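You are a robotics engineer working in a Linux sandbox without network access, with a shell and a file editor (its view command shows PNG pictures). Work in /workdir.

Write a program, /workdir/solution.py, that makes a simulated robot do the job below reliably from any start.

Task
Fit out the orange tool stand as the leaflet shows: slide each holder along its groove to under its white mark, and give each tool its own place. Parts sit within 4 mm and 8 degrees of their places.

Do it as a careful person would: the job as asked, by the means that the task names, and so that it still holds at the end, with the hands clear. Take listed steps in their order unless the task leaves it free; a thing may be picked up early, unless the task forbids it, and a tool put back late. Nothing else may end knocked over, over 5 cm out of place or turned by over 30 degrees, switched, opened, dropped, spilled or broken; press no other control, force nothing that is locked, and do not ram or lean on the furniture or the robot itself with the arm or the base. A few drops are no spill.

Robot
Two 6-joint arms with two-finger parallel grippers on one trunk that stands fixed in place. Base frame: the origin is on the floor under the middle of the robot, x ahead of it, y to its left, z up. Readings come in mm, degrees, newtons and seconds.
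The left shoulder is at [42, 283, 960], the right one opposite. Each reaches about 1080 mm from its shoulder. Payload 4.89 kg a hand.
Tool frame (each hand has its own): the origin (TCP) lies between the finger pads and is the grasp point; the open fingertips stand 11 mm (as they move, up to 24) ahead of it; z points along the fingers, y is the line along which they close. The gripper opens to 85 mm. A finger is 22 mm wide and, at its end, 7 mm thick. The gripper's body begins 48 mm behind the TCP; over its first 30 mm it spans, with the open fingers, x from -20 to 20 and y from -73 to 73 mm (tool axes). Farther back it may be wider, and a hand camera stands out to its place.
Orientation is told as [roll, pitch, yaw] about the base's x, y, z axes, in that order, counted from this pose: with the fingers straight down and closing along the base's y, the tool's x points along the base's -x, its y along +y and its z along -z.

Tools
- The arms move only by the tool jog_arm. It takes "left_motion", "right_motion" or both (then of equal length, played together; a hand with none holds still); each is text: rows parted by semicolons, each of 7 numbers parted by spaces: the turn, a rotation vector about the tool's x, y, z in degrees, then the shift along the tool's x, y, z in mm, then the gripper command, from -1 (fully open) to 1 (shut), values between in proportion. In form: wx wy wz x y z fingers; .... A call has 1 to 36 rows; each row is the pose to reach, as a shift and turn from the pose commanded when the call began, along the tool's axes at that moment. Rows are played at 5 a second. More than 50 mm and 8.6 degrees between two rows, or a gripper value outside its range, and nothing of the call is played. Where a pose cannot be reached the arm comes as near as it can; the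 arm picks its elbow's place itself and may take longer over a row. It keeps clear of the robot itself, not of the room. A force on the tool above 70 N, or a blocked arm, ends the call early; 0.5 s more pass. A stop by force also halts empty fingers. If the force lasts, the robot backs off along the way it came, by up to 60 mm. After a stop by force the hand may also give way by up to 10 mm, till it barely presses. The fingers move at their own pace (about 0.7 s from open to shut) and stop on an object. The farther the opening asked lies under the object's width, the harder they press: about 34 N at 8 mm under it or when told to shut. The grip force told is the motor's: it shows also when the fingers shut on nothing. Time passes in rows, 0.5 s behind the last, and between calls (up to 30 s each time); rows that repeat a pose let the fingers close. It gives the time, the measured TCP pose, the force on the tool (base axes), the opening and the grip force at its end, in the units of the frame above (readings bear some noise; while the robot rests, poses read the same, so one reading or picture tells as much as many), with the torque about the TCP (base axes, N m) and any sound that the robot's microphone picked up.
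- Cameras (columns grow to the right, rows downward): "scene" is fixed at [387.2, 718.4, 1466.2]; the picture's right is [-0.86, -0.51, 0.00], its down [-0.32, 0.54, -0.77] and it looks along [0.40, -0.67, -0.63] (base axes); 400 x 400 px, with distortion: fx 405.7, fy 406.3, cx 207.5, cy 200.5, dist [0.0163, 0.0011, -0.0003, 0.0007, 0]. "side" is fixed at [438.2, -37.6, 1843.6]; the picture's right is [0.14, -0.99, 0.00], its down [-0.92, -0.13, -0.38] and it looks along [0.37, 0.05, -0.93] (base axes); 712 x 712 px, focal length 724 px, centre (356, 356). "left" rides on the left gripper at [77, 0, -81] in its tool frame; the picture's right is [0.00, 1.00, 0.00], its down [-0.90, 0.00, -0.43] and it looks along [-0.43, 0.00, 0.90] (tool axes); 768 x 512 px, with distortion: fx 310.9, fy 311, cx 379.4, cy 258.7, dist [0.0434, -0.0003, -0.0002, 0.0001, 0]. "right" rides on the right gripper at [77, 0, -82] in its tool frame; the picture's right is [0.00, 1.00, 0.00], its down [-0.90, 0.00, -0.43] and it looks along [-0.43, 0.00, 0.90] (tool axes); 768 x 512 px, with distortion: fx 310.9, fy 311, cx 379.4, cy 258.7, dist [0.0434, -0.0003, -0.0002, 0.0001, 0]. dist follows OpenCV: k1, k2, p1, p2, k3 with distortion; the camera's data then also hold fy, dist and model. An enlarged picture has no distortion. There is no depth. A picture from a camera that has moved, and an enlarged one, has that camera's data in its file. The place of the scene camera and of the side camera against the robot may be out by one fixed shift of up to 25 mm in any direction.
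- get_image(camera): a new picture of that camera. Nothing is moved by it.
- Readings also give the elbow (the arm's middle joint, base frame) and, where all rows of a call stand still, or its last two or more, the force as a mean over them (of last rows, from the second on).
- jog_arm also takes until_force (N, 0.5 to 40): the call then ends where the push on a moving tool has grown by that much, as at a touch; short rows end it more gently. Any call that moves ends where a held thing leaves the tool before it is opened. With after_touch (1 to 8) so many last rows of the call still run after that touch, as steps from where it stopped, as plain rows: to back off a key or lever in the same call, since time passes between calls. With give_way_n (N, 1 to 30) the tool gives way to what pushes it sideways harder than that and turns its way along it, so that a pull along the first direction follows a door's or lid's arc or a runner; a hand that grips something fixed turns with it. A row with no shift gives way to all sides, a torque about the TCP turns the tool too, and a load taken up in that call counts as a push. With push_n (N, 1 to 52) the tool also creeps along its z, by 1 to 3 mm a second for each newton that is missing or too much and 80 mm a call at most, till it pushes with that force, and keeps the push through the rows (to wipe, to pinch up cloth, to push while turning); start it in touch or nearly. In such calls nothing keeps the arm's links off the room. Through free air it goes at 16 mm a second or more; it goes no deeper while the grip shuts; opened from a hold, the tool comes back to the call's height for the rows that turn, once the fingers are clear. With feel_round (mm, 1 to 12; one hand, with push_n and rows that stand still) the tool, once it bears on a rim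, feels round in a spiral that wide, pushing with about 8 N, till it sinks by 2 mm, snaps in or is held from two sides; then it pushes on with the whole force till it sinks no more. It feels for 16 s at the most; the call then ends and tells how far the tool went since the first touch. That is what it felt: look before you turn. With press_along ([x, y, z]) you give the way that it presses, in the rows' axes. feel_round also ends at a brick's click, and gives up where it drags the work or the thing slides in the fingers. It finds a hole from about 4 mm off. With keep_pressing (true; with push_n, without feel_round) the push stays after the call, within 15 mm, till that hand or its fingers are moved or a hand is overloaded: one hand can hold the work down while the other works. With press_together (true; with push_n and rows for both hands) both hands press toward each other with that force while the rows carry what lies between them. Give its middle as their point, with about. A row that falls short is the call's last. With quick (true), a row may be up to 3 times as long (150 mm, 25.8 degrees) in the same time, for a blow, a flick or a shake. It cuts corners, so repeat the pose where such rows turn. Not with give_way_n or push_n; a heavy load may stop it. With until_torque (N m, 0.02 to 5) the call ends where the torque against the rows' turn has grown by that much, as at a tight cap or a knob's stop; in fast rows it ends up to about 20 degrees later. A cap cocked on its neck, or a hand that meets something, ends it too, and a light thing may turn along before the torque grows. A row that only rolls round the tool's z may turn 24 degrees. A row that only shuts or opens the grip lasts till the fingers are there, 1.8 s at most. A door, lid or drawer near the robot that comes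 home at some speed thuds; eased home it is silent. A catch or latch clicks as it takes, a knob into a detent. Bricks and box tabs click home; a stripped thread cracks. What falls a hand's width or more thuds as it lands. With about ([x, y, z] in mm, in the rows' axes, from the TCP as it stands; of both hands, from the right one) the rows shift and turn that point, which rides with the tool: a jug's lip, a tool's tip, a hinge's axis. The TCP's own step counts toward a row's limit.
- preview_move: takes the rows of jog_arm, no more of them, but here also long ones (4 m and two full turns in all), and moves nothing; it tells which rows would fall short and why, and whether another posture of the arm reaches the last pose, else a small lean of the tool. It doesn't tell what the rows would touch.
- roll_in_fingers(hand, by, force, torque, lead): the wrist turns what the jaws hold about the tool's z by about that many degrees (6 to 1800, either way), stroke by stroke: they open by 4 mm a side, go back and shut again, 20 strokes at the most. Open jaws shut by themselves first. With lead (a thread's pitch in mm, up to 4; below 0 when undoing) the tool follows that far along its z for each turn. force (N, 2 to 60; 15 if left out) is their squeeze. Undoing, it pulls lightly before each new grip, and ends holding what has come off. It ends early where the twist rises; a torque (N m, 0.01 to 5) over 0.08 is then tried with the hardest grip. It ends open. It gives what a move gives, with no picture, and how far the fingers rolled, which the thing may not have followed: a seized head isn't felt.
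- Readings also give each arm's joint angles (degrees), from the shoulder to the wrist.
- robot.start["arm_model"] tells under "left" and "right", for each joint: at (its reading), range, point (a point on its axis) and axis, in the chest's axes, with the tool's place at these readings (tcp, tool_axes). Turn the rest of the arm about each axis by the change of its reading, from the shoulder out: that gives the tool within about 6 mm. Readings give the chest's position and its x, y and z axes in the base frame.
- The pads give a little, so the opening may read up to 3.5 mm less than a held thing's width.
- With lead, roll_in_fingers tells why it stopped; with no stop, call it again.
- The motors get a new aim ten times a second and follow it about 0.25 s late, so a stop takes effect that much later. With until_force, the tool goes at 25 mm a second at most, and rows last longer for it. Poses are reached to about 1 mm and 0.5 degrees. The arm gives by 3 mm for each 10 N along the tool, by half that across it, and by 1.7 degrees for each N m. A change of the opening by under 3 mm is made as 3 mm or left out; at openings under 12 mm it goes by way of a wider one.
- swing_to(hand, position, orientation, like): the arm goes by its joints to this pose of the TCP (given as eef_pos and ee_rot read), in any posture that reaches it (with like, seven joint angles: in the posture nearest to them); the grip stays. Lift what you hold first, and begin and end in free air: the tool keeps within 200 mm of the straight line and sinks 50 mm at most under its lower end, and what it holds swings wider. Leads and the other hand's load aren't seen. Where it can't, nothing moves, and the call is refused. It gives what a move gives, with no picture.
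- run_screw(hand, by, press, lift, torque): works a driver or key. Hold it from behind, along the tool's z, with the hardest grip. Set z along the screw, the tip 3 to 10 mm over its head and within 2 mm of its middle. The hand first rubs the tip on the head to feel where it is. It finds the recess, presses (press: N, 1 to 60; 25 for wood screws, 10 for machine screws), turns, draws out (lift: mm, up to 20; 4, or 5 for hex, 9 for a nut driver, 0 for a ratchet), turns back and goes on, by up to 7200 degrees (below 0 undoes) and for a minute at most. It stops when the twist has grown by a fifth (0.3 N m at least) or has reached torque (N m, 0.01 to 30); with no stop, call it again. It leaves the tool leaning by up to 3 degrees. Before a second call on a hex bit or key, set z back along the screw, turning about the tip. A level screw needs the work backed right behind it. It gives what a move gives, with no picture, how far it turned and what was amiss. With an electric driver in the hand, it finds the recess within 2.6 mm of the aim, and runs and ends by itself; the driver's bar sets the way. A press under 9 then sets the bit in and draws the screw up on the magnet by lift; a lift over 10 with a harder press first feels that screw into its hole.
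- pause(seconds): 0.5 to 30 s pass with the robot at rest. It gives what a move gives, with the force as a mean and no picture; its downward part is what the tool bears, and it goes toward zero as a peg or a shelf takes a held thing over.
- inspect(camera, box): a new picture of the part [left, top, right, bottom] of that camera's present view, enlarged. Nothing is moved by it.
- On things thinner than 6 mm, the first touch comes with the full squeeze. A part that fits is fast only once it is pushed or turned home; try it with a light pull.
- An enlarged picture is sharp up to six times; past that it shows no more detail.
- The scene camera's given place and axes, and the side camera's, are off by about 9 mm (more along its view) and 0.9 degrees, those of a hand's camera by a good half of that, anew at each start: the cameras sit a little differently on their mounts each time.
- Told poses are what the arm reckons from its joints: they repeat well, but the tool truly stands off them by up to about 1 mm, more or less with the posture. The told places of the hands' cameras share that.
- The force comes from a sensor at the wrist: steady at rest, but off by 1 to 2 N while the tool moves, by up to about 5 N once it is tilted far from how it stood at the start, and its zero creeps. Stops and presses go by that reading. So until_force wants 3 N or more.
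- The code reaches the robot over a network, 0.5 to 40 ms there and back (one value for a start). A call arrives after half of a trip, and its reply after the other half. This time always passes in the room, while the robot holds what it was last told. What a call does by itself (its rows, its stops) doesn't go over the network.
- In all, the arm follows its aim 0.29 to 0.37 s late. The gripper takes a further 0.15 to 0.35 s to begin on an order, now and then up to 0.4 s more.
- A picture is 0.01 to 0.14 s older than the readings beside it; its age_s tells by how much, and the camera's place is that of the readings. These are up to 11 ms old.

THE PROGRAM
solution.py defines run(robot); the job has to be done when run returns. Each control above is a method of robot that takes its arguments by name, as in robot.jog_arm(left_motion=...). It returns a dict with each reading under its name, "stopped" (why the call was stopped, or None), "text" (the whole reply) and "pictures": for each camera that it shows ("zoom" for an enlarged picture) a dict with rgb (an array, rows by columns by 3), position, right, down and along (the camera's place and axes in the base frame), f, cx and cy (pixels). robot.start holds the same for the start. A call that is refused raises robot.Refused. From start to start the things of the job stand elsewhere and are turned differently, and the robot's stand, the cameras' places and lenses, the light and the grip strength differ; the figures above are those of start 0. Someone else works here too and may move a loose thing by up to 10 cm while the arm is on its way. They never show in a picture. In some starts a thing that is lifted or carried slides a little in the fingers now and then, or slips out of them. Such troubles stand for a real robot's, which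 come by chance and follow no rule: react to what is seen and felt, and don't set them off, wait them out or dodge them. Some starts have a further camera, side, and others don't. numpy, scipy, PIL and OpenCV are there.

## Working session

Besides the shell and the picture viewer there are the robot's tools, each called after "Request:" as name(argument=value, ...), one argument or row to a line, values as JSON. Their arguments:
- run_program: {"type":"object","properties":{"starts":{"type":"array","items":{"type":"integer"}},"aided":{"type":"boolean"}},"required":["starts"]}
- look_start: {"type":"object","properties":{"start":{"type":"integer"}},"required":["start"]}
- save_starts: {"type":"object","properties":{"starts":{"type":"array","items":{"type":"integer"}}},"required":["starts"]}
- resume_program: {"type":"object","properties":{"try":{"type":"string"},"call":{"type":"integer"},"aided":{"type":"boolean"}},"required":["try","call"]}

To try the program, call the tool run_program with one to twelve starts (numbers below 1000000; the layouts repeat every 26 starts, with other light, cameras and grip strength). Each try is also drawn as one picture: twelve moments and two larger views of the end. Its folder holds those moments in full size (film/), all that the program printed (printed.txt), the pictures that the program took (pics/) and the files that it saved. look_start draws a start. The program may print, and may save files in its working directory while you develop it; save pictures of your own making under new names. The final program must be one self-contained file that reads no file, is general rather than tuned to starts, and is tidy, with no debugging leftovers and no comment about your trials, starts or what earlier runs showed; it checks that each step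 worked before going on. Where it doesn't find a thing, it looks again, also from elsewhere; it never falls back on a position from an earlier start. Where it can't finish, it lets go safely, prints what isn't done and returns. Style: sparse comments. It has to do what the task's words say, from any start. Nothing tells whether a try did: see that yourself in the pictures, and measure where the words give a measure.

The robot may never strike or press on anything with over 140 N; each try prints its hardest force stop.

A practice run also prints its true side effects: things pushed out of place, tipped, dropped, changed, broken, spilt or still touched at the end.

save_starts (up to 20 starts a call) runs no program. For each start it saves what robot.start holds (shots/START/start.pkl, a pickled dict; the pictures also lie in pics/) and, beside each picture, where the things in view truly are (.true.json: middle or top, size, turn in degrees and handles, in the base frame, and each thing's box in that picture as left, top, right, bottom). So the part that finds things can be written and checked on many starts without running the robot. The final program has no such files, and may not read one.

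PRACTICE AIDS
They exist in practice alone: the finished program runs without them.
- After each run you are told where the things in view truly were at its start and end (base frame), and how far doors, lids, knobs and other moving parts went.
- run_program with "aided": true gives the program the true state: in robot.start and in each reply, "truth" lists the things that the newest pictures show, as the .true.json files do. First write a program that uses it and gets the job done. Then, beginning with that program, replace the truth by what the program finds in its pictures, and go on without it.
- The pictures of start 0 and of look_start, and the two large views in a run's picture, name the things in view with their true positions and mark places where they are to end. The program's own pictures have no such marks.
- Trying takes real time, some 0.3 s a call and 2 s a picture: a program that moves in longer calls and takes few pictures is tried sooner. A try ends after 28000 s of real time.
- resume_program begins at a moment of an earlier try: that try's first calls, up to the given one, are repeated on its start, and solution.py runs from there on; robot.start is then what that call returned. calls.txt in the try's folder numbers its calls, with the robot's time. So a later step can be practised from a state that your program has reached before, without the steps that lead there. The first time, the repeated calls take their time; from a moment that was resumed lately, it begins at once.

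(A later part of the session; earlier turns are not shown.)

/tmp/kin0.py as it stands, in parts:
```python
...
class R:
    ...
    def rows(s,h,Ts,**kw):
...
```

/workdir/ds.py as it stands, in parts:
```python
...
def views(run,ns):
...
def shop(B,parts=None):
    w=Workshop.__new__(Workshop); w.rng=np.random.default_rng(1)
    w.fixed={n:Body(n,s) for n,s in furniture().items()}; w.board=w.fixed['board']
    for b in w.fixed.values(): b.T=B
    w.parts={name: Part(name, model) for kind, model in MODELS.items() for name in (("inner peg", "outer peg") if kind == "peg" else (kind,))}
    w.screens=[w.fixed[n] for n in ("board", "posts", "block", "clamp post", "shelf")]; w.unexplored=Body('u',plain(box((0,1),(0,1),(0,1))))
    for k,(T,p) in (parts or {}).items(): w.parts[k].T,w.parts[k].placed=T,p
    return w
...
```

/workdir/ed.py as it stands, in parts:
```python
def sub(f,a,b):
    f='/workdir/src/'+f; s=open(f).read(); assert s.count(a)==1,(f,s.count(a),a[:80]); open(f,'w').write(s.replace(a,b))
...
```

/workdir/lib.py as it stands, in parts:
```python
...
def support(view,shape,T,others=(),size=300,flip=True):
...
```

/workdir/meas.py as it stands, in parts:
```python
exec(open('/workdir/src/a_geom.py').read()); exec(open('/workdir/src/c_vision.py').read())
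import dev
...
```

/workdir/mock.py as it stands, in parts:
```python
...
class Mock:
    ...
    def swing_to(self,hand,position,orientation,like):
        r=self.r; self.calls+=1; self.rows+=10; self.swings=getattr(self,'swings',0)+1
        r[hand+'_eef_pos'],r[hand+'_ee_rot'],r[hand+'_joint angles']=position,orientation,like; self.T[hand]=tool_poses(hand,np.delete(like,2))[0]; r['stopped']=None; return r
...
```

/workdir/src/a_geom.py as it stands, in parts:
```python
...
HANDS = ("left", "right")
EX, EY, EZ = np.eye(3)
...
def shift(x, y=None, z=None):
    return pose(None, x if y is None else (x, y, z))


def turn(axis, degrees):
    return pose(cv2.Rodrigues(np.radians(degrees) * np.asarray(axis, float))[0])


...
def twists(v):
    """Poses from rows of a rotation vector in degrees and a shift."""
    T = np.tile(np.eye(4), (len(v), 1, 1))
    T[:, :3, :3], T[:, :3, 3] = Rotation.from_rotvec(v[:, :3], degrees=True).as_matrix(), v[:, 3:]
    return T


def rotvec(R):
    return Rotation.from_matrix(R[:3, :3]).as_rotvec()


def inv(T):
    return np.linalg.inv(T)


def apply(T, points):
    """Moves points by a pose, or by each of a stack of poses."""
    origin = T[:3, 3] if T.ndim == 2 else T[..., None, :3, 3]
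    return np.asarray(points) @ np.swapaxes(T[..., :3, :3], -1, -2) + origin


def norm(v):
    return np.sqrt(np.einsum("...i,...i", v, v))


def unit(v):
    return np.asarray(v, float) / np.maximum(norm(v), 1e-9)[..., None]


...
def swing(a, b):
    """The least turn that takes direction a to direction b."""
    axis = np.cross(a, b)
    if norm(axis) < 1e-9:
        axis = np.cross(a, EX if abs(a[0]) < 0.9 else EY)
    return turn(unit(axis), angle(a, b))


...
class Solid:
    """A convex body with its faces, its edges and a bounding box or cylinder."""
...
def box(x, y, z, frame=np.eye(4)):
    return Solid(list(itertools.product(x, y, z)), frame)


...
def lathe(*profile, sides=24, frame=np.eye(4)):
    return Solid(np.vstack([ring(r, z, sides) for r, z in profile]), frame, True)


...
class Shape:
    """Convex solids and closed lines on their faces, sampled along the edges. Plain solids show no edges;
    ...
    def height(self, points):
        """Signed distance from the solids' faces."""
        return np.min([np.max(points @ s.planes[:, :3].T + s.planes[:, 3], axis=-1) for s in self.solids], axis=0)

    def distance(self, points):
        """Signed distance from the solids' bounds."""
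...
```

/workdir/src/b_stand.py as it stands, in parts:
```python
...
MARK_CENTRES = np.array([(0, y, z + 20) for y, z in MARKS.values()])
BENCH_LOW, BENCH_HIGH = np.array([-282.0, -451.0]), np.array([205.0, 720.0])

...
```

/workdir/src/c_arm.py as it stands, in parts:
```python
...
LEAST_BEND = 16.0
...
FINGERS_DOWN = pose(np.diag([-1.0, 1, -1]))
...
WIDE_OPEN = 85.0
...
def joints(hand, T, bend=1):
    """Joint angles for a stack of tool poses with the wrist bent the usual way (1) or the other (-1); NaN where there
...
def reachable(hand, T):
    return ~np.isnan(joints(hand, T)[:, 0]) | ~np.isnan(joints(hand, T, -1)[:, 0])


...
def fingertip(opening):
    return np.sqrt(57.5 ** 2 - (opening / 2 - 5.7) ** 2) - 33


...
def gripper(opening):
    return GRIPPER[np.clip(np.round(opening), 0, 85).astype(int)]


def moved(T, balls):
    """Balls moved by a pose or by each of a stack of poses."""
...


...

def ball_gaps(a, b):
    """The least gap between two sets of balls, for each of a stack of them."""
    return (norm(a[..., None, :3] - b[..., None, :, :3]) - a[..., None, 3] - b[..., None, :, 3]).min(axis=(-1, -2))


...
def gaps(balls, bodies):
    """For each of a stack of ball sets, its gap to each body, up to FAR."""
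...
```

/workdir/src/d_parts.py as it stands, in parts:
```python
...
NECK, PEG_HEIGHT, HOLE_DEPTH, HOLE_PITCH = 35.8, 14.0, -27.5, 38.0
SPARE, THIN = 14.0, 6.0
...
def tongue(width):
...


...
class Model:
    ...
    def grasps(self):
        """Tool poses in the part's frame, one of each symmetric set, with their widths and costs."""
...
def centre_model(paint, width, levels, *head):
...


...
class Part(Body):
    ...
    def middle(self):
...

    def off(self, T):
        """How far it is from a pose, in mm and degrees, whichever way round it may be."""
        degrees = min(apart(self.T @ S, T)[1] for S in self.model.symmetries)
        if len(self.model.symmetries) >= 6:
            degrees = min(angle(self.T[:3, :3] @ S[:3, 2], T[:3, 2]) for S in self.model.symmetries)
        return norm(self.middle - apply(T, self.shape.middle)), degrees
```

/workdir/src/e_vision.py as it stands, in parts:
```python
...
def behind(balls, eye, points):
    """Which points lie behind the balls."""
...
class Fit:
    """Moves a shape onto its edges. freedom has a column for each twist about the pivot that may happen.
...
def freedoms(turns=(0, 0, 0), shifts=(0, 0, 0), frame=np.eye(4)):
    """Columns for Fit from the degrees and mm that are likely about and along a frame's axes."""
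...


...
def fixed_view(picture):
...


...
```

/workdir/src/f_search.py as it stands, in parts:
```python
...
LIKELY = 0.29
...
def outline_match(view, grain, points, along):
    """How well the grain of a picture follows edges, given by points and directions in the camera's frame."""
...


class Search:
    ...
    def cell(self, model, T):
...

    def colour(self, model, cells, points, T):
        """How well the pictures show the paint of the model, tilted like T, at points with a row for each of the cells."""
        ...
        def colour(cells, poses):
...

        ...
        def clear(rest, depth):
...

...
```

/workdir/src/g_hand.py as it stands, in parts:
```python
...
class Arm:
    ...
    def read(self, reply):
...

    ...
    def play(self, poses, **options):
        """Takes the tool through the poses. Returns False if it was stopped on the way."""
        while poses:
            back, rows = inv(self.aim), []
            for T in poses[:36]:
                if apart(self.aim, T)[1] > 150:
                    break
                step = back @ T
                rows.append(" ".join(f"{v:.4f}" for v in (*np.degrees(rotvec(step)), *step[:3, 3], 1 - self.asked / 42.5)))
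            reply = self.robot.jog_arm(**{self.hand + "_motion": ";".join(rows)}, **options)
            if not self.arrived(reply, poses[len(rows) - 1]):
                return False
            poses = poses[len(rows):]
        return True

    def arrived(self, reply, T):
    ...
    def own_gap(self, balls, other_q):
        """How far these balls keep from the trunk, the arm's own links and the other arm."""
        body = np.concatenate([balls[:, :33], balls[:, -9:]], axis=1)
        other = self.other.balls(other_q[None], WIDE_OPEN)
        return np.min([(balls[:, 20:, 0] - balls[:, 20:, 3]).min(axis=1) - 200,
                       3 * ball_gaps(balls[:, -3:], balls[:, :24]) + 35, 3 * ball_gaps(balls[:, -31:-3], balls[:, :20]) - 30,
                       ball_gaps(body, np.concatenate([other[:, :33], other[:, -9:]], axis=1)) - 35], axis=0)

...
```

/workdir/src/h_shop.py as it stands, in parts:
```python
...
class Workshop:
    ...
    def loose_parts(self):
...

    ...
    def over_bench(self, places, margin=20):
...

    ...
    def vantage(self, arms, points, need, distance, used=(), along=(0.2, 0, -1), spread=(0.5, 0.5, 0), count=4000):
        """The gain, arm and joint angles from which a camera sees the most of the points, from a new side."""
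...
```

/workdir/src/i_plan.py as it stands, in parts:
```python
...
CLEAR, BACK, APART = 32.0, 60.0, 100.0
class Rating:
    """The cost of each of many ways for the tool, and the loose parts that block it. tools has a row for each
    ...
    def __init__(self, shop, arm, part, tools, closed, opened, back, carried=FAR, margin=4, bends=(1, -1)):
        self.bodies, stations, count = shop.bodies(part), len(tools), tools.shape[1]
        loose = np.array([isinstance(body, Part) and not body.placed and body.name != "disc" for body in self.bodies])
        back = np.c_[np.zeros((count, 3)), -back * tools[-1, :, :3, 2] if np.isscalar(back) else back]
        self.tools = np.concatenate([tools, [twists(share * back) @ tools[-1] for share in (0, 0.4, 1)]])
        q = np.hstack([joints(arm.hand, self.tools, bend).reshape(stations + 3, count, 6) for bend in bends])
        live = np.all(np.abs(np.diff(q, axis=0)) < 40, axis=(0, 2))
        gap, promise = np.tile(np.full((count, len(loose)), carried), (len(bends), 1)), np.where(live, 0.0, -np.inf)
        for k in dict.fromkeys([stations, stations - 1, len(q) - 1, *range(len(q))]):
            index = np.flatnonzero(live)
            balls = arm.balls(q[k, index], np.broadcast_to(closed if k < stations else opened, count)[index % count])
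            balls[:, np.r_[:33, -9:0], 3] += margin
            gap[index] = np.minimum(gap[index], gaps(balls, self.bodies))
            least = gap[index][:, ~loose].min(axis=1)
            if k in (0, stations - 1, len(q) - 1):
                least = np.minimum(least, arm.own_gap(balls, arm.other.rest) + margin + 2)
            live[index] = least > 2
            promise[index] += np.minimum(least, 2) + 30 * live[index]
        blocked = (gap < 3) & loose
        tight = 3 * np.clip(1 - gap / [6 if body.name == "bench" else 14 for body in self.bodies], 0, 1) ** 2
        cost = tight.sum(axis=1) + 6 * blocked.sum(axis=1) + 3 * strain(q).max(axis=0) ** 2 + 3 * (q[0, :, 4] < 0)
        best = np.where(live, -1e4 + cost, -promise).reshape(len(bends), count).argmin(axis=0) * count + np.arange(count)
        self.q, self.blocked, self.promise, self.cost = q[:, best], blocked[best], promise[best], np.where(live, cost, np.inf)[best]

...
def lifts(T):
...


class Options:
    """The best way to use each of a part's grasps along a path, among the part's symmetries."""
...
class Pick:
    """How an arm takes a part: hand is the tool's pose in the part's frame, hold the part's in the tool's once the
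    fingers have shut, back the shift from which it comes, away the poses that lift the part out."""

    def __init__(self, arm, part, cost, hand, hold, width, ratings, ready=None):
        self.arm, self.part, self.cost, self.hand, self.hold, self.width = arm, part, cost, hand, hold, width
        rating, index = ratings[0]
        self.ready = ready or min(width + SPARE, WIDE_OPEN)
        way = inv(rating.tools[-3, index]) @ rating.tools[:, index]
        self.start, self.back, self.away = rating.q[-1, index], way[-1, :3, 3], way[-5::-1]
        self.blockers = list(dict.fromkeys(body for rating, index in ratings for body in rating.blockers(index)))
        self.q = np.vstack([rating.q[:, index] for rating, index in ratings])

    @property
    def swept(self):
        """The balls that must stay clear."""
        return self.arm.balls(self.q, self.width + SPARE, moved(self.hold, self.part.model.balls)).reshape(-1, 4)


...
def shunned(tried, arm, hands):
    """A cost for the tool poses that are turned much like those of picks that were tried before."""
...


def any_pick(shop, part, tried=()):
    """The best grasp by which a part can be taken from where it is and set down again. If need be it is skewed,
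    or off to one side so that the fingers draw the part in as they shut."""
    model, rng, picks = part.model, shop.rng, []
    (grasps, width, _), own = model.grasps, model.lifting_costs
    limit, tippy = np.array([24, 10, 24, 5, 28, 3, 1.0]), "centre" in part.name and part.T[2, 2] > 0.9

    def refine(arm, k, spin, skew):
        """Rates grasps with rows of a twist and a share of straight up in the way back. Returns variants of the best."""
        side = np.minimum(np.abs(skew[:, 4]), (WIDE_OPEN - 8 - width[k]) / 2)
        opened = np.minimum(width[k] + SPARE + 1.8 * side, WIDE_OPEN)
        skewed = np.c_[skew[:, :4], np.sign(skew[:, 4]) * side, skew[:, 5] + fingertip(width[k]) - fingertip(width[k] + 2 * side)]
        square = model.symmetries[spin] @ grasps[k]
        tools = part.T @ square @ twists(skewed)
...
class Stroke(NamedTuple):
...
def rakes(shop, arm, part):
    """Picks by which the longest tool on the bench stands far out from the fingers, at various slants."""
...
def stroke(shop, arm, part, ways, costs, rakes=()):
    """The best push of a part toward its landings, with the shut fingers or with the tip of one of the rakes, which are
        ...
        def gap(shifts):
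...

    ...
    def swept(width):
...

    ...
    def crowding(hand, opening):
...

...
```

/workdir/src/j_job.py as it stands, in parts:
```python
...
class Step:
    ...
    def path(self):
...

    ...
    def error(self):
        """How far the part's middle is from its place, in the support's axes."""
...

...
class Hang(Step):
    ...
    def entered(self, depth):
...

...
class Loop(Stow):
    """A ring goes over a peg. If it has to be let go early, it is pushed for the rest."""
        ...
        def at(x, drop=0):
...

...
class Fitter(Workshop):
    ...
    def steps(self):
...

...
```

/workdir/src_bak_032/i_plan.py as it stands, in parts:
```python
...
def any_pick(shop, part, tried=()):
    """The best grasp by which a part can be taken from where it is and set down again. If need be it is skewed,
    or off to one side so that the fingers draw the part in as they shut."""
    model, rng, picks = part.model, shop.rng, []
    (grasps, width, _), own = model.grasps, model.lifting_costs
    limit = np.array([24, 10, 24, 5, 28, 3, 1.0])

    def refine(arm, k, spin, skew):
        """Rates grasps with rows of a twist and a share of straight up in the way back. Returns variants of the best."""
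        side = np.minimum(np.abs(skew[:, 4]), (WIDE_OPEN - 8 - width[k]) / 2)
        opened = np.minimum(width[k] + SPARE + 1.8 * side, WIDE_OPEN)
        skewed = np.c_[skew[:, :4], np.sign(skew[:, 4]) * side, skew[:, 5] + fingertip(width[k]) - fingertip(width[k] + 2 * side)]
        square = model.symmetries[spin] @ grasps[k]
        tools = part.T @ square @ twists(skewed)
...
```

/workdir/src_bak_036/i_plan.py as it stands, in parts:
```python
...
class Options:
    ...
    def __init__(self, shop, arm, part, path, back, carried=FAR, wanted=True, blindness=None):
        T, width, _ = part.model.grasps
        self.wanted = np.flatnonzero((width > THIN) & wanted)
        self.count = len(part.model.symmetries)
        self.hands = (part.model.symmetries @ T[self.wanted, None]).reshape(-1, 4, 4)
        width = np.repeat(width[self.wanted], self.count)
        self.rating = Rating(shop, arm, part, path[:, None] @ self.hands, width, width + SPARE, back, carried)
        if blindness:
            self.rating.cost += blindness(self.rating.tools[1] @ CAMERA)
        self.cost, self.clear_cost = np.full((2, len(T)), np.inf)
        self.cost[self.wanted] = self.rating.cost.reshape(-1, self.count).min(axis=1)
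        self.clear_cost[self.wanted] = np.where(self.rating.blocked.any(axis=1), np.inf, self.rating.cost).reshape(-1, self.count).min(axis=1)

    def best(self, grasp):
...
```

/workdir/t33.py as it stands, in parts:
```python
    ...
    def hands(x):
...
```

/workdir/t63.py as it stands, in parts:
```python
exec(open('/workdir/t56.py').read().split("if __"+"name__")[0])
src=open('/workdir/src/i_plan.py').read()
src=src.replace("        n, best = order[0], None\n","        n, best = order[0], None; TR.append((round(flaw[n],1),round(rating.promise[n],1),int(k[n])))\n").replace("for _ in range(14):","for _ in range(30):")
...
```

```bash
cd /workdir && awk 'length>120{print substr(FILENAME,5,1)FNR":"$0}' src/*.py
```

```text
a154:            edges += [(k + i, k + (i + 1) % len(points), normal, normal) for i in range(len(points) - (len(points) == 2))]
a176:        self.weight[np.minimum(self.height(self.points + 0.2 * m - 0.1 * n), self.height(self.points + 0.2 * n - 0.1 * m)) < 0] = 0
d17:    return [box((-1.6, 0), y, (0, NECK + 1.6)), box((-1.6, 7.9), y, (NECK, NECK + 1.6)), box((6.3, 7.9), y, (NECK, 51.5))]
d33:    return Shape([lathe((6.5, 1.6), (6.5, 54), frame=axis), lathe((6.5, 52), (8.5, 54), (8.5, 59), (5, 61.8), frame=axis),
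d74:        self.shape, self.paint, self.core, self.grips = shape, np.reshape(paint, (-1, 2, 3)), np.array(core, float), grips
d86:        steady = planes[((feet @ planes[:, :3].T + planes[:, 3]).max(axis=1) < 0.3) & (norm(np.cross(b - a, c - a)) > 4), :3]
d92:        return [shift(*-apply(T, self.core).mean(axis=0)[:2], -apply(T, self.shape.extent)[:, 2].min()) @ T for T in turns]
d114:            pads = np.array([np.c_[x.ravel(), np.full(x.size, y), z.ravel() + fingertip(width)] for y in (-width / 2, width / 2)])
d115:            hand = np.vstack([gripper(width + 4), gripper(width + SPARE), moved(shift(0, 0, -20), gripper(width + SPARE))])
d117:                T = shift(middle) @ swing(EY, axis) @ turn(EY, tilt) @ turn(EZ, spin) @ shift(0, 0, depth - fingertip(width))
d120:                if key not in known and sum(touch) > 17 and np.min(self.walls.distance(apply(T, hand[:, :3])) - hand[:, 3]) > 0.5:
d140:        seen = np.all(np.abs(local[:, :2]) < local[:, 2:] * (1.15, 0.75), axis=1) & ~behind(gripper(width)[:-3], eye, points)
d161:    sides = [box((x, x + 2.4), (-31, 31), (0, 31.7)) for x in (-43.6, -4)] + [box((-43.6, -1.6), (y, y + 2.4), (0, 31.7)) for y in (-31, 28.6)]
d174:    grips = [((0, 0, z), EX, 24.6, cost) for z, cost in ((36, 0), (50, 0), (22, 3), (66, 3))] + [((0, 0, 3), EX, 15.5, 6)]
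d200:        "silver centre": centre_model([(-0.43, -0.03, -0.09), (0.25, 0.07, 0.09), (0.2, -0.14, -0.27), (0.35, 0.07, 0.07),
d201:                                       (-0.3, 0.1, -0.16), (0.25, 0.13, 0.08)], 24, (50, 56), [(12, 40), (12, 60), (0.3, 80)]),
e173:        trials = np.vstack([best, a + rng.random((600, 1)) * (b - c) + rng.normal(size=(600, 4)) * (2, 2, 1, 0.4)]).clip(low, high)
e179:    pads = Shape([Solid(np.vstack([face + 42.4 * side * EY, face + 49.9 * side * EY])) for side in (-1, 1)], spacing=1.5)
e206:            doubt = np.linalg.inv(fit.information + 1e-6 * np.eye(6)) + np.diag([np.radians(degrees)] * 3 + [mm] * 3) ** 2
f9:    """A pose, the share of its edges that the pictures confirm, and that share lessened by how much its colour is off."""
f68:        """How well the pictures show the paint of the model, tilted like T, at points with a row for each of the cells."""
f128:                score += self.weights[i, cell] * outline_match(self.views[i], cv2.GaussianBlur(self.grains[i], (0, 0), 2 * size), *edges)
f143:        """The best match that is clear of the other bodies. It may have fallen over, or even lie on top of something."""
f163:    return gaps(moved(T, model.balls)[None], [body for body in bodies if body.name not in ("disc stand", "feet")]).min() < -depth
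g65:                rows.append(" ".join(f"{v:.4f}" for v in (*np.degrees(rotvec(step)), *step[:3, 3], 1 - self.asked / 42.5)))
g82:        """Swings by the joints to q, which lies just past the straight wrist that the tool's poses cannot lead through."""
g86:            return self.arrived(self.robot.swing_to(hand=self.hand, position=T[:3, 3].tolist(), orientation=turns.tolist(),
g121:                       3 * ball_gaps(balls[:, -3:], balls[:, :24]) + 35, 3 * ball_gaps(balls[:, -31:-3], balls[:, :20]) - 30,
g159:            T[:, :3, :3] = Rotation.from_rotvec(0.25 * size * self.rng.normal(size=(count, 3))).as_matrix() @ T[:, :3, :3]
g191:                before, after = (a + (b - a) * (a[4] - side * LEAST_BEND * np.sign(a[4])) / (a[4] - b[4]) for side in (1, -1))
h109:        fixed = [fixed_view(picture) for name, picture in self.left.robot.start["pictures"].items() if name not in HANDS]
h132:            rests = joints(arm.hand, [shift(400, y * arm.side, z) @ FINGERS_DOWN for y in (560, 480, 400) for z in (1170, 1260)])
h142:        x, y = np.meshgrid(np.arange(BENCH_LOW[0] + 10, BENCH_HIGH[0], spacing), np.arange(BENCH_LOW[1] + 10, 560, spacing))
h258:            rival = Fit([view], part.shape, elsewhere.T, freedom, others) if elsewhere.score > max(1.2 * here.score, LIKELY) else fit
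h296:        fit = Fit([view], self.board.shape, self.board.T, freedoms((0.1, 0.1, 0.15), (1, 1, 1)), self.bodies(self.board),
i34:        best = np.where(live, -1e4 + cost, -promise).reshape(len(bends), count).argmin(axis=0) * count + np.arange(count)
i35:        self.q, self.blocked, self.promise, self.cost = q[:, best], blocked[best], promise[best], np.where(live, cost, np.inf)[best]
i59:        self.cost[self.wanted], self.clear_cost[self.wanted] = (cost.reshape(-1, self.count).min(axis=1) for cost in (self.rating.cost, clear))
i101:                    .pick(0.3 * arm.parked + shunned(tried, arm, part.model.grasps[0]), place) for arm, place in zip(shop.arms, places))
i118:        """Rates grasps with rows of a twist and a share of straight up in the way back. Returns variants of the best."""
i121:        skewed = np.c_[skew[:, :4], np.sign(skew[:, 4]) * side, skew[:, 5] + fingertip(width[k]) - fingertip(width[k] + 2 * side)]
i128:        k, spin, skew, side, opened, skewed, square, tools = (a[keep] for a in (k, spin, skew, side, opened, skewed, square, tools))
i132:        passing = [fingers[:, j::2] + share * np.c_[back @ part.T[:3, :3], 0 * k][:, None] for j, share in enumerate((0.2, 0.45))]
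i136:        rating = Rating(shop, arm, part, np.array([twists(np.c_[0 * back, back]) @ lifted, lifted, tools]), width[k], opened, back, margin=0)
i138:        cost += shunned(tried, arm, hands) + tippy * ((side / 8) ** 2 + (14 * (tools[:, 2, 1] + 0.02 * skewed[:, 4])) ** 2)
i146:        change = limit * rng.normal(size=(len(order), 7)) * rng.choice([0, 0.04, 0.12, 0.4], (len(order), 1), p=[0.04, 0.32, 0.32, 0.32])
i177:    """How deep a part that is shifted by each of the ways gets into the fixed bodies, and how many loose parts it meets."""
i179:    least = np.min([gaps(balls + np.c_[share * ways, 0 * ways[:, 0]][:, None], bodies) for share in np.linspace(0, 1, 11)[1:]], axis=0)
i180:    depth, loose = np.minimum(gaps(balls[None], bodies), 0) - least, np.array([body in shop.loose_parts() for body in bodies])
i193:        keep = np.flatnonzero((tools[:, 2, 2] < -0.2) & (width[k] > THIN) & (norm(ways) > 20) & shop.over_bench(ends, 45))
i205:    """A push along the bench: the tool's poses and joint angles from before its start to after its end, and the part's shift."""
i220:        slant, options = np.degrees(np.arctan2(tips[:, 0], tips[:, 2])) // 15, Options(shop, arm, tool, lifts(tool.T), BACK)
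i221:        picks = [options.pick(np.where((slant == k) & (norm(tips) > -tool.shape.low[2] + 40), 30 - norm(tips) / 5, np.inf)) for k in range(-7, 7)]
i231:    pushers, own = np.array([np.vstack([load, gripper(opening)]) for load in loads]), np.array([rake.cost / 3 for rake in rakes] or [0])
i232:    balance, ground, tippy = apply(part.T, model.balance), shop.board.T[2, 3], "centre" in part.name and part.T[2, 2] > 0.9
i246:        keep = np.flatnonzero((unit(ahead)[:, 2] < -0.15) & (balance[2] + x[:, 5] > ground + 2) & reachable(arm.hand, tools[1]))[:2500]
i251:        balls = balls[rows[:, None], np.argsort(part.shape.distance(apply(inv(part.T), balls[..., :3])) - balls[..., 3])[:, :16]]
i256:        scrape, idle = np.maximum(3 - np.min([gap(share * back) for share in (0, 0.25, 0.5)], axis=(0, 2)), 0), np.zeros((len(k), 1))
i265:            gain = pushed * square ** 2 * np.exp(-(np.cross(point - balance, along)[:, 2] / (0.3 * part.shape.radius)) ** 2)
i276:            blockers = (rake.blockers if rake else []) + [body for body in rating.blockers(n) if not rake or body is not rake.part]
i278:        order = np.tile(np.r_[order[:12], order[np.sort(np.unique(k[order], return_index=True)[1])][:8], order[12:120:9]], 25)
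i287:    start = rng.normal(size=(count, 3)) * (6, 6, 12) - unit(way) * rng.uniform(10, 10 + (12 if tippy else part.shape.radius), (count, 1))
i288:    trials = rng.integers(len(tips), size=count), np.c_[Rotation.random(count, random_state=rng).as_rotvec(degrees=True), start, way, rng.random(count)]
i303:    return np.array([(cdist(balls[:, :3], mine[:, :3]) - balls[:, 3:] - mine[:, 3]).min() for balls in moved(hands, swept(widths))])
i319:    cost = np.min([onward[k]] + [own[k] + 20 + back[j] + crowding(grasps[j], width[j]) for j in np.argsort(back)[:24:4]], axis=0)
i329:    giving = Rating(shop, giver, part, (T @ inv(giver.hold))[None], giver.opening, giver.opening + SPARE, APART, margin=15,
i332:    a, b = (arm.balls(rating.q[0], WIDE_OPEN)[:, np.r_[:33, -9:0]] for arm, rating in ((giver, giving), (taker, taking)))
i339:    return giving.q[0, n], Pick(taker, part, cost[n], hands[i[n]], inv(hands[i[n]]), width[k[i[n]]], [(taking, n)]), onward[k[i[n]]] < np.inf
j26:        """Whether the part is off its place by more than that. Its height counts less, as pictures show it less well."""
j35:        return [Options(shop, arm, self.part, self.path, CLEAR, self.carried(shop), blindness=self.blindness) for arm in shop.arms]
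j42:        """Looks at the load and its support. Returns what gives the tool's pose for the part's in the support's frame."""
j97:        paths = self.support.T @ np.array([[self.entered(d) for d in row] for row in np.linspace(self.depth, depths, 6)])
j142:            fits = [Fit([view], self.part.shape, support @ start, self.freedom, shop.bodies(self.part)) for start in starts]
j192:        self.strays = [at(x, bore - 7) @ turn(EX, skew) for x in np.arange(middle, -56, -7) for skew in range(-30, 31, 15)]
j223:            [Loop(parts["tape"], parts["outer peg"], 25, -18.2, -18.2), Loop(parts["disc"], parts["inner peg"], 13, -12.2, -42)]]
j301:        """The tool's poses that set the load down at the spots, raised where the fingers would scrape, and by how much."""
j385:            plans = [stroke(self, arm, part, ways, costs, picks) for arm in self.arms for picks in [list(rakes(self, arm, part))] if picks]
j447:        rating = Rating(self, arm, step.part, step.path[:, None] @ hands, arm.opening, arm.opening + SPARE, CLEAR, step.carried(self))
j455:        """Pushes a hung part along a way with the fingertips, at the first point they get at, or clears the room for that."""
j492:        return z < 280 and abs(x) < 0.6 * z and -0.55 * z < y < 0.3 * z and (sideways < 0.55 or abs(step.error()[1]) > 10)
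j500:                _, arm, q = self.vantage(self.arms, part.middle[None], np.ones(1), 190, views, (1, 0, -0.9), (0, 0.2, 0.3))
j594:            for step in self.steps + [step for step in self.steps[::-1] if "rack" in step.part.name and step.part.placed]:
```

```bash
cd /workdir && cp -r src /tmp/src_pre && cat > /tmp/e.py <<'E'
import glob
N = {}
def L(key, text): N[key[0], int(key[1:])] = text.strip('\n')
L('a154', '''
            count = len(points)
            edges += [(k + i, k + (i + 1) % count, normal, normal) for i in range(count - (count == 2))]''')
L('a176', '''
        buried = np.minimum(self.height(self.points + 0.2 * m - 0.1 * n), self.height(self.points + 0.2 * n - 0.1 * m))
        self.weight[buried < 0] = 0''')
L('d17', '''
    return [box((-1.6, 0), y, (0, NECK + 1.6)), box((-1.6, 7.9), y, (NECK, NECK + 1.6)),
            box((6.3, 7.9), y, (NECK, 51.5))]''')
L('d33', '''
    knob = lathe((6.5, 52), (8.5, 54), (8.5, 59), (5, 61.8), frame=axis)
    return Shape([lathe((6.5, 1.6), (6.5, 54), frame=axis), knob, *tongue(34)], spacing=2)''')
L('d34', '')
L('d74', '''
        self.shape, self.grips = shape, grips
        self.paint, self.core = np.reshape(paint, (-1, 2, 3)), np.array(core, float)''')
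L('d86', '''
        within = (feet @ planes[:, :3].T + planes[:, 3]).max(axis=1) < 0.3
        steady = planes[within & (norm(np.cross(b - a, c - a)) > 4), :3]''')
L('d92', '''
        return [shift(*-apply(T, self.core).mean(axis=0)[:2], -apply(T, self.shape.extent)[:, 2].min()) @ T
                for T in turns]''')
L('d114', '''
            tip, wide = fingertip(width), gripper(width + SPARE)
            pads = np.array([np.c_[x.ravel(), np.full(x.size, y), z.ravel() + tip] for y in (-width / 2, width / 2)])''')
L('d115', '''
            hand = np.vstack([gripper(width + 4), wide, moved(shift(0, 0, -20), wide)])''')
L('d117', '''
                T = shift(middle) @ swing(EY, axis) @ turn(EY, tilt) @ turn(EZ, spin) @ shift(0, 0, depth - tip)''')
L('d120', '''
                room = np.min(self.walls.distance(apply(T, hand[:, :3])) - hand[:, 3])
                if key not in known and sum(touch) > 17 and room > 0.5:''')
L('d140', '''
        seen = np.all(np.abs(local[:, :2]) < local[:, 2:] * (1.15, 0.75), axis=1)
        seen &= ~behind(gripper(width)[:-3], eye, points)''')
L('d161', '''
    sides = [box((x, x + 2.4), (-31, 31), (0, 31.7)) for x in (-43.6, -4)]
    sides += [box((-43.6, -1.6), (y, y + 2.4), (0, 31.7)) for y in (-31, 28.6)]''')
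L('d174', '''
    grips = [((0, 0, z), EX, 24.6, cost) for z, cost in ((36, 0), (50, 0), (22, 3), (66, 3))]
    grips += [((0, 0, 3), EX, 15.5, 6)]''')
L('d200', '''
        "silver centre": centre_model([(-0.43, -0.03, -0.09), (0.25, 0.07, 0.09), (0.2, -0.14, -0.27),
                                       (0.35, 0.07, 0.07), (-0.3, 0.1, -0.16), (0.25, 0.13, 0.08)],''')
L('d201', '''
                                      24, (50, 56), [(12, 40), (12, 60), (0.3, 80)]),''')
L('e173', '''
        varied = a + rng.random((600, 1)) * (b - c) + rng.normal(size=(600, 4)) * (2, 2, 1, 0.4)
        trials = np.vstack([best, varied]).clip(low, high)''')
L('e179', '''
    pads = Shape([Solid(np.vstack([face + side * y * EY for y in (42.4, 49.9)])) for side in (-1, 1)], spacing=1.5)''')
L('e206', '''
            doubt = np.linalg.inv(fit.information + 1e-6 * np.eye(6))
            doubt += np.diag([np.radians(degrees)] * 3 + [mm] * 3) ** 2''')
L('f9', '''
    """A pose and the share of its edges that the pictures confirm; the score also counts its colour."""''')
L('f68', '''
        """How well the pictures show the model's paint, tilted like T, at points with a row for each cell."""''')
L('f128', '''
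                grain = cv2.GaussianBlur(self.grains[i], (0, 0), 2 * size)
                score += self.weights[i, cell] * outline_match(self.views[i], grain, *edges)''')
L('f143', '''
        """The best match that is clear of the other bodies. It may have fallen over, or lie on top of something."""''')
L('f163', '''
    bodies = [body for body in bodies if body.name not in ("disc stand", "feet")]
    return gaps(moved(T, model.balls)[None], bodies).min() < -depth''')
L('g65', '''
                numbers = *np.degrees(rotvec(step)), *step[:3, 3], 1 - 2 * self.asked / WIDE_OPEN
                rows.append(" ".join(f"{number:.4f}" for number in numbers))''')
L('g82', '''
        """Swings by the joints to q, just past the straight wrist that the tool's poses cannot lead through."""''')
L('g86', '''
            reply = self.robot.swing_to(hand=self.hand, position=T[:3, 3].tolist(), orientation=turns.tolist(),
                                        like=np.insert(q, 2, 0).tolist())''')
L('g87', '')
L('g89', '''
            return False
        return self.arrived(reply, T)''')
L('g121', '''
                       3 * ball_gaps(balls[:, -3:], balls[:, :24]) + 35,
                       3 * ball_gaps(balls[:, -31:-3], balls[:, :20]) - 30,''')
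L('g159', '''
            turns = Rotation.from_rotvec(0.25 * size * self.rng.normal(size=(count, 3)))
            T[:, :3, :3] = turns.as_matrix() @ T[:, :3, :3]''')
L('g191', '''
                bend = LEAST_BEND * np.sign(a[4])
                before, after = (a + (b - a) * (a[4] - side * bend) / (a[4] - b[4]) for side in (1, -1))''')
L('h109', '''
        pictures = self.left.robot.start["pictures"]
        fixed = [fixed_view(picture) for name, picture in pictures.items() if name not in HANDS]''')
L('h132', '''
            places = [shift(400, y * arm.side, z) for y in (560, 480, 400) for z in (1170, 1260)]
            rests = joints(arm.hand, places @ FINGERS_DOWN)''')
L('h142', '''
        x, y = np.meshgrid(*(np.arange(low + 10, high, spacing) for low, high in zip(BENCH_LOW, BENCH_HIGH)))''')
L('h258', '''
            likelier = elsewhere.score > max(1.2 * here.score, LIKELY)
            rival = Fit([view], part.shape, elsewhere.T, freedom, others) if likelier else fit''')
L('h296', '''
        fit = Fit([view], self.board.shape, self.board.T, freedoms((0.1, 0.1, 0.15), (1, 1, 1)),
                  self.bodies(self.board), (1.5, 0.7, 0.4), apply(inv(self.board.T), near))''')
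L('h297', '')
L('i34', '''
        bend = np.where(live, -1e4 + cost, -promise).reshape(len(bends), count).argmin(axis=0)
        best = bend * count + np.arange(count)''')
L('i35', '''
        self.q, self.blocked, self.promise = q[:, best], blocked[best], promise[best]
        self.cost = np.where(live, cost, np.inf)[best]''')
L('i59', '''
        self.cost[self.wanted] = self.rating.cost.reshape(-1, self.count).min(axis=1)
        self.clear_cost[self.wanted] = clear.reshape(-1, self.count).min(axis=1)''')
L('i101', '''
                    .pick(0.3 * arm.parked + shunned(tried, arm, part.model.grasps[0]), place)
                    for arm, place in zip(shop.arms, places))''')
L('i118', '''
        """Rates grasps with rows of a twist and how steep the way back is. Returns variants of the best."""''')
L('i121', '''
        deeper = skew[:, 5] + fingertip(width[k]) - fingertip(width[k] + 2 * side)
        skewed = np.c_[skew[:, :4], np.sign(skew[:, 4]) * side, deeper]''')
L('i128', '''
        k, spin, skew, side, opened = k[keep], spin[keep], skew[keep], side[keep], opened[keep]
        skewed, square, tools = skewed[keep], square[keep], tools[keep]''')
L('i132', '''
        leaving = np.c_[back @ part.T[:3, :3], 0 * k][:, None]
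        passing = [fingers[:, j::2] + share * leaving for j, share in enumerate((0.2, 0.45))]''')
L('i136', '''
        way = np.array([twists(np.c_[0 * back, back]) @ lifted, lifted, tools])
        rating = Rating(shop, arm, part, way, width[k], opened, back, margin=0)''')
L('i138', '''
        toppling = (side / 8) ** 2 + (14 * (tools[:, 2, 1] + 0.02 * skewed[:, 4])) ** 2
        cost += shunned(tried, arm, hands) + tippy * toppling''')
L('i146', '''
        change = limit * rng.normal(size=(len(order), 7))
        change *= rng.choice([0, 0.04, 0.12, 0.4], (len(order), 1), p=[0.04, 0.32, 0.32, 0.32])''')
L('i177', '''
    """For each way that a part is shifted: how deep it gets into fixed bodies, and how many loose parts it meets."""''')
L('i179', '''
    shifts = np.c_[ways, 0 * ways[:, 0]][:, None]
    least = np.min([gaps(balls + share * shifts, bodies) for share in np.linspace(0, 1, 11)[1:]], axis=0)''')
L('i180', '''
    depth = np.minimum(gaps(balls[None], bodies), 0) - least
    loose = np.array([body in shop.loose_parts() for body in bodies])''')
L('i193', '''
        keep = (tools[:, 2, 2] < -0.2) & (width[k] > THIN) & (norm(ways) > 20) & shop.over_bench(ends, 45)
        keep = np.flatnonzero(keep)''')
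L('i205', '''
    """A push along the bench: the tool's poses and joint angles all through it, and the part's shift."""''')
L('i220', '''
        slant = np.degrees(np.arctan2(tips[:, 0], tips[:, 2])) // 15
        cost = np.where(norm(tips) > 40 - tool.shape.low[2], 30 - norm(tips) / 5, np.inf)
        options = Options(shop, arm, tool, lifts(tool.T), BACK)''')
L('i221', '''
        picks = [options.pick(np.where(slant == k, cost, np.inf)) for k in range(-7, 7)]''')
L('i231', '''
    pushers = np.array([np.vstack([load, gripper(opening)]) for load in loads])
    own = np.array([rake.cost / 3 for rake in rakes] or [0])''')
L('i232', '''
    balance, ground, tippy = apply(part.T, model.balance), shop.board.T[2, 3], part.tippy''')
L('i246', '''
        keep = (unit(ahead)[:, 2] < -0.15) & (balance[2] + x[:, 5] > ground + 2) & reachable(arm.hand, tools[1])
        keep = np.flatnonzero(keep)[:2500]''')
L('i251', '''
        nearest = np.argsort(part.shape.distance(apply(inv(part.T), balls[..., :3])) - balls[..., 3])
        balls = balls[rows[:, None], nearest[:, :16]]''')
L('i256', '''
        scrape = np.maximum(3 - np.min([gap(share * back) for share in (0, 0.25, 0.5)], axis=(0, 2)), 0)
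        idle = np.zeros((len(k), 1))''')
L('i265', '''
            lever = np.cross(point - balance, along)[:, 2]
            gain = pushed * square ** 2 * np.exp(-(lever / (0.3 * part.shape.radius)) ** 2)''')
L('i276', '''
            blockers = [body for body in rating.blockers(n) if not rake or body is not rake.part]
            blockers = (rake.blockers if rake else []) + blockers''')
L('i278', '''
        firsts = order[np.sort(np.unique(k[order], return_index=True)[1])]
        order = np.tile(np.r_[order[:12], firsts[:8], order[12:120:9]], 25)''')
L('i287', '''
    start = rng.normal(size=(count, 3)) * (6, 6, 12)
    start -= unit(way) * rng.uniform(10, 10 + (12 if tippy else part.shape.radius), (count, 1))''')
L('i288', '''
    trials = rng.integers(len(tips), size=count), np.c_[random_turns(count, rng), start, way, rng.random(count)]''')
L('i303', '''
    return np.array([(cdist(balls[:, :3], mine[:, :3]) - balls[:, 3:] - mine[:, 3]).min()
                     for balls in moved(hands, swept(widths))])''')
L('i319', '''
    returned = [own[k] + 20 + back[j] + crowding(grasps[j], width[j]) for j in np.argsort(back)[:24:4]]
    cost = np.min([onward[k], *returned], axis=0)''')
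L('i325', '''
    T = shop.board.T @ twists(np.c_[random_turns(len(i), rng),''')
L('i329', '''
    carried = gaps(moved(T, part.model.balls + (0, 0, 0, 20)), shop.bodies(part))
    giving = Rating(shop, giver, part, (T @ inv(giver.hold))[None], giver.opening, giver.opening + SPARE, APART,
                    carried, margin=15)''')
L('i330', '')
L('i332', '''
    a, b = (arm.balls(q, WIDE_OPEN)[:, LINKS] for arm, q in ((giver, giving.q[0]), (taker, taking.q[0])))''')
L('i339', '''
    pick = Pick(taker, part, cost[n], hands[i[n]], inv(hands[i[n]]), width[k[i[n]]], [(taking, n)])
    return giving.q[0, n], pick, onward[k[i[n]]] < np.inf''')
L('j26', '''
        """Whether the part is off its place by more than that. Pictures show its height least well."""''')
L('j35', '''
        return [Options(shop, arm, self.part, self.path, CLEAR, self.carried(shop), blindness=self.blindness)
                for arm in shop.arms]''')
L('j42', '''
        """Looks at the load and its support. Returns the tool's pose as a function of the part's on the support."""''')
L('j97', '''
        paths = self.support.T @ [[self.entered(d) for d in row] for row in np.linspace(self.depth, depths, 6)]''')
L('j142', '''
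            others = shop.bodies(self.part)
            fits = [Fit([view], self.part.shape, support @ start, self.freedom, others) for start in starts]''')
L('j192', '''
        self.strays = [at(x, bore - 7) @ turn(EX, skew)
                       for x in np.arange(middle, -56, -7) for skew in range(-30, 31, 15)]''')
L('j223', '''
            [Loop(parts["tape"], parts["outer peg"], 25, -18.2, -18.2),
             Loop(parts["disc"], parts["inner peg"], 13, -12.2, -42)]]''')
L('j301', '''
        """The tool's poses that set the load down at the spots, and how far they are raised for the fingers' sake."""''')
L('j385', '''
            picks = {arm: list(rakes(self, arm, part)) for arm in self.arms}
            plans = [stroke(self, arm, part, ways, costs, picks[arm]) for arm in self.arms if picks[arm]]''')
L('j447', '''
        rating = Rating(self, arm, step.part, step.path[:, None] @ hands, arm.opening, arm.opening + SPARE, CLEAR,
                        step.carried(self))''')
L('j455', '''
        """Pushes a hung part along a way with the fingertips, at the first point they get at, or clears the room."""''')
L('j492', '''
        framed = z < 280 and abs(x) < 0.6 * z and -0.55 * z < y < 0.3 * z
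        return framed and (sideways < 0.55 or abs(step.error()[1]) > 10)''')
L('j500', '''
                front = (1, 0, -0.9), (0, 0.2, 0.3)
                _, arm, q = self.vantage(self.arms, part.middle[None], np.ones(1), 190, views, *front)''')
L('j594', '''
            racks = [step for step in self.steps[::-1] if "rack" in step.part.name and step.part.placed]
            for step in self.steps + racks:''')
for f in sorted(glob.glob('/workdir/src/*.py')):
    k = f.split('/')[-1][0]; lines = open(f).read().split('\n'); out = []
    for n, line in enumerate(lines, 1):
        if (k, n) in N:
            if len(line) <= 120: print(k, n, line)
            if N[k, n]: out.append(N[k, n])
        else: out.append(line)
    open(f, 'w').write('\n'.join(out))
from ed import *
sub('b_stand.py', 'np.array([205.0, 720.0])', 'np.array([205.0, 560.0])')
sub('a_geom.py', 'def rotvec(R):', '''def random_turns(count, rng):
    return Rotation.random(count, random_state=rng).as_rotvec(degrees=True)


def rotvec(R):''')
sub('d_parts.py', '''    def off(self, T):''', '''    @property
    def tippy(self):
        return "centre" in self.name and self.T[2, 2] > 0.9

    def off(self, T):''')
sub('i_plan.py', '''    limit, tippy = np.array([24, 10, 24, 5, 28, 3, 1.0]), "centre" in part.name and part.T[2, 2] > 0.9''', '''    limit = np.array([24, 10, 24, 5, 28, 3, 1.0])''')
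sub('i_plan.py', 'hands) + tippy * toppling', 'hands) + part.tippy * toppling')
sub('i_plan.py', 'balls[:, np.r_[:33, -9:0], 3] += margin', 'balls[:, LINKS, 3] += margin')
sub('c_arm.py', 'def ball_gaps(', '''LINKS = np.r_[:33, -9:0]  # an arm's balls without those of the load and the fingers


def ball_gaps(''')
sub('g_hand.py', '''        body = np.concatenate([balls[:, :33], balls[:, -9:]], axis=1)
''', '')
sub('g_hand.py', 'ball_gaps(body, np.concatenate([other[:, :33], other[:, -9:]], axis=1)) - 35', 'ball_gaps(balls[:, LINKS], other[:, LINKS]) - 35')
E
PYTHONPATH=. python3 /tmp/e.py; grep -n "BENCH_HIGH" src/*.py; awk 'length>120{print substr(FILENAME,5,1)FNR":"$0}' src/*.py; cp /tmp/mock_13.txt /tmp/m13_pre.txt; cp /tmp/mock_25.txt /tmp/m25_pre.txt; W=500 ./mall.sh 13 25; cat /tmp/m13_pre.txt /tmp/m25_pre.txt
```

```text
d 34                   *tongue(34)], spacing=2)
g 87                                                     like=np.insert(q, 2, 0).tolist()), T)
g 89             return False
h 297                   (1.5, 0.7, 0.4), apply(inv(self.board.T), near))
i 325     T = shop.board.T @ twists(np.c_[Rotation.random(len(i), random_state=rng).as_rotvec(degrees=True),
i 330                     carried=gaps(moved(T, part.model.balls + (0, 0, 0, 20)), shop.bodies(part)))
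src/b_stand.py:11:BENCH_LOW, BENCH_HIGH = np.array([-282.0, -451.0]), np.array([205.0, 560.0])
src/h_shop.py:144:        x, y = np.meshgrid(*(np.arange(low + 10, high, spacing) for low, high in zip(BENCH_LOW, BENCH_HIGH)))
13 43s sim498 calls246 cork:r1 >[-215 -393] pocket:r3 >[-217 -299] pocket:r3 cork:r2 walnut:l3 push gold:l3 black:l5 silver:l4 beech:l1 H:r15 f blue:r2 green:l4 red:l5 inner:r5 outer:r5 tape:r2 disc:r4 push  LEFT []
25 123s sim585 calls277 cork:l1 >[-226 -219] pocket:l3 cork:l2 walnut:r2 H:l36 H:r15 f blue:r2 >[-151  289] ~gold[120 363] gold:r4 black:r5 silver:r4 beech:r5 H:l38 H:r16 f red:r3 green:r4 blue:r4 inner:l4 outer:l4 tape:r6 disc:r2 push  LEFT []
13 42s sim498 calls246 cork:r1 >[-215 -393] pocket:r3 >[-217 -299] pocket:r3 cork:r2 walnut:l3 push gold:l3 black:l5 silver:l4 beech:l1 H:r15 f blue:r2 green:l4 red:l5 inner:r5 outer:r5 tape:r2 disc:r4 push  LEFT []
25 120s sim585 calls277 cork:l1 >[-226 -219] pocket:l3 cork:l2 walnut:r2 H:l36 H:r15 f blue:r2 >[-151  289] ~gold[120 363] gold:r4 black:r5 silver:r4 beech:r5 H:l38 H:r16 f red:r3 green:r4 blue:r4 inner:l4 outer:l4 tape:r6 disc:r2 push  LEFT []
```

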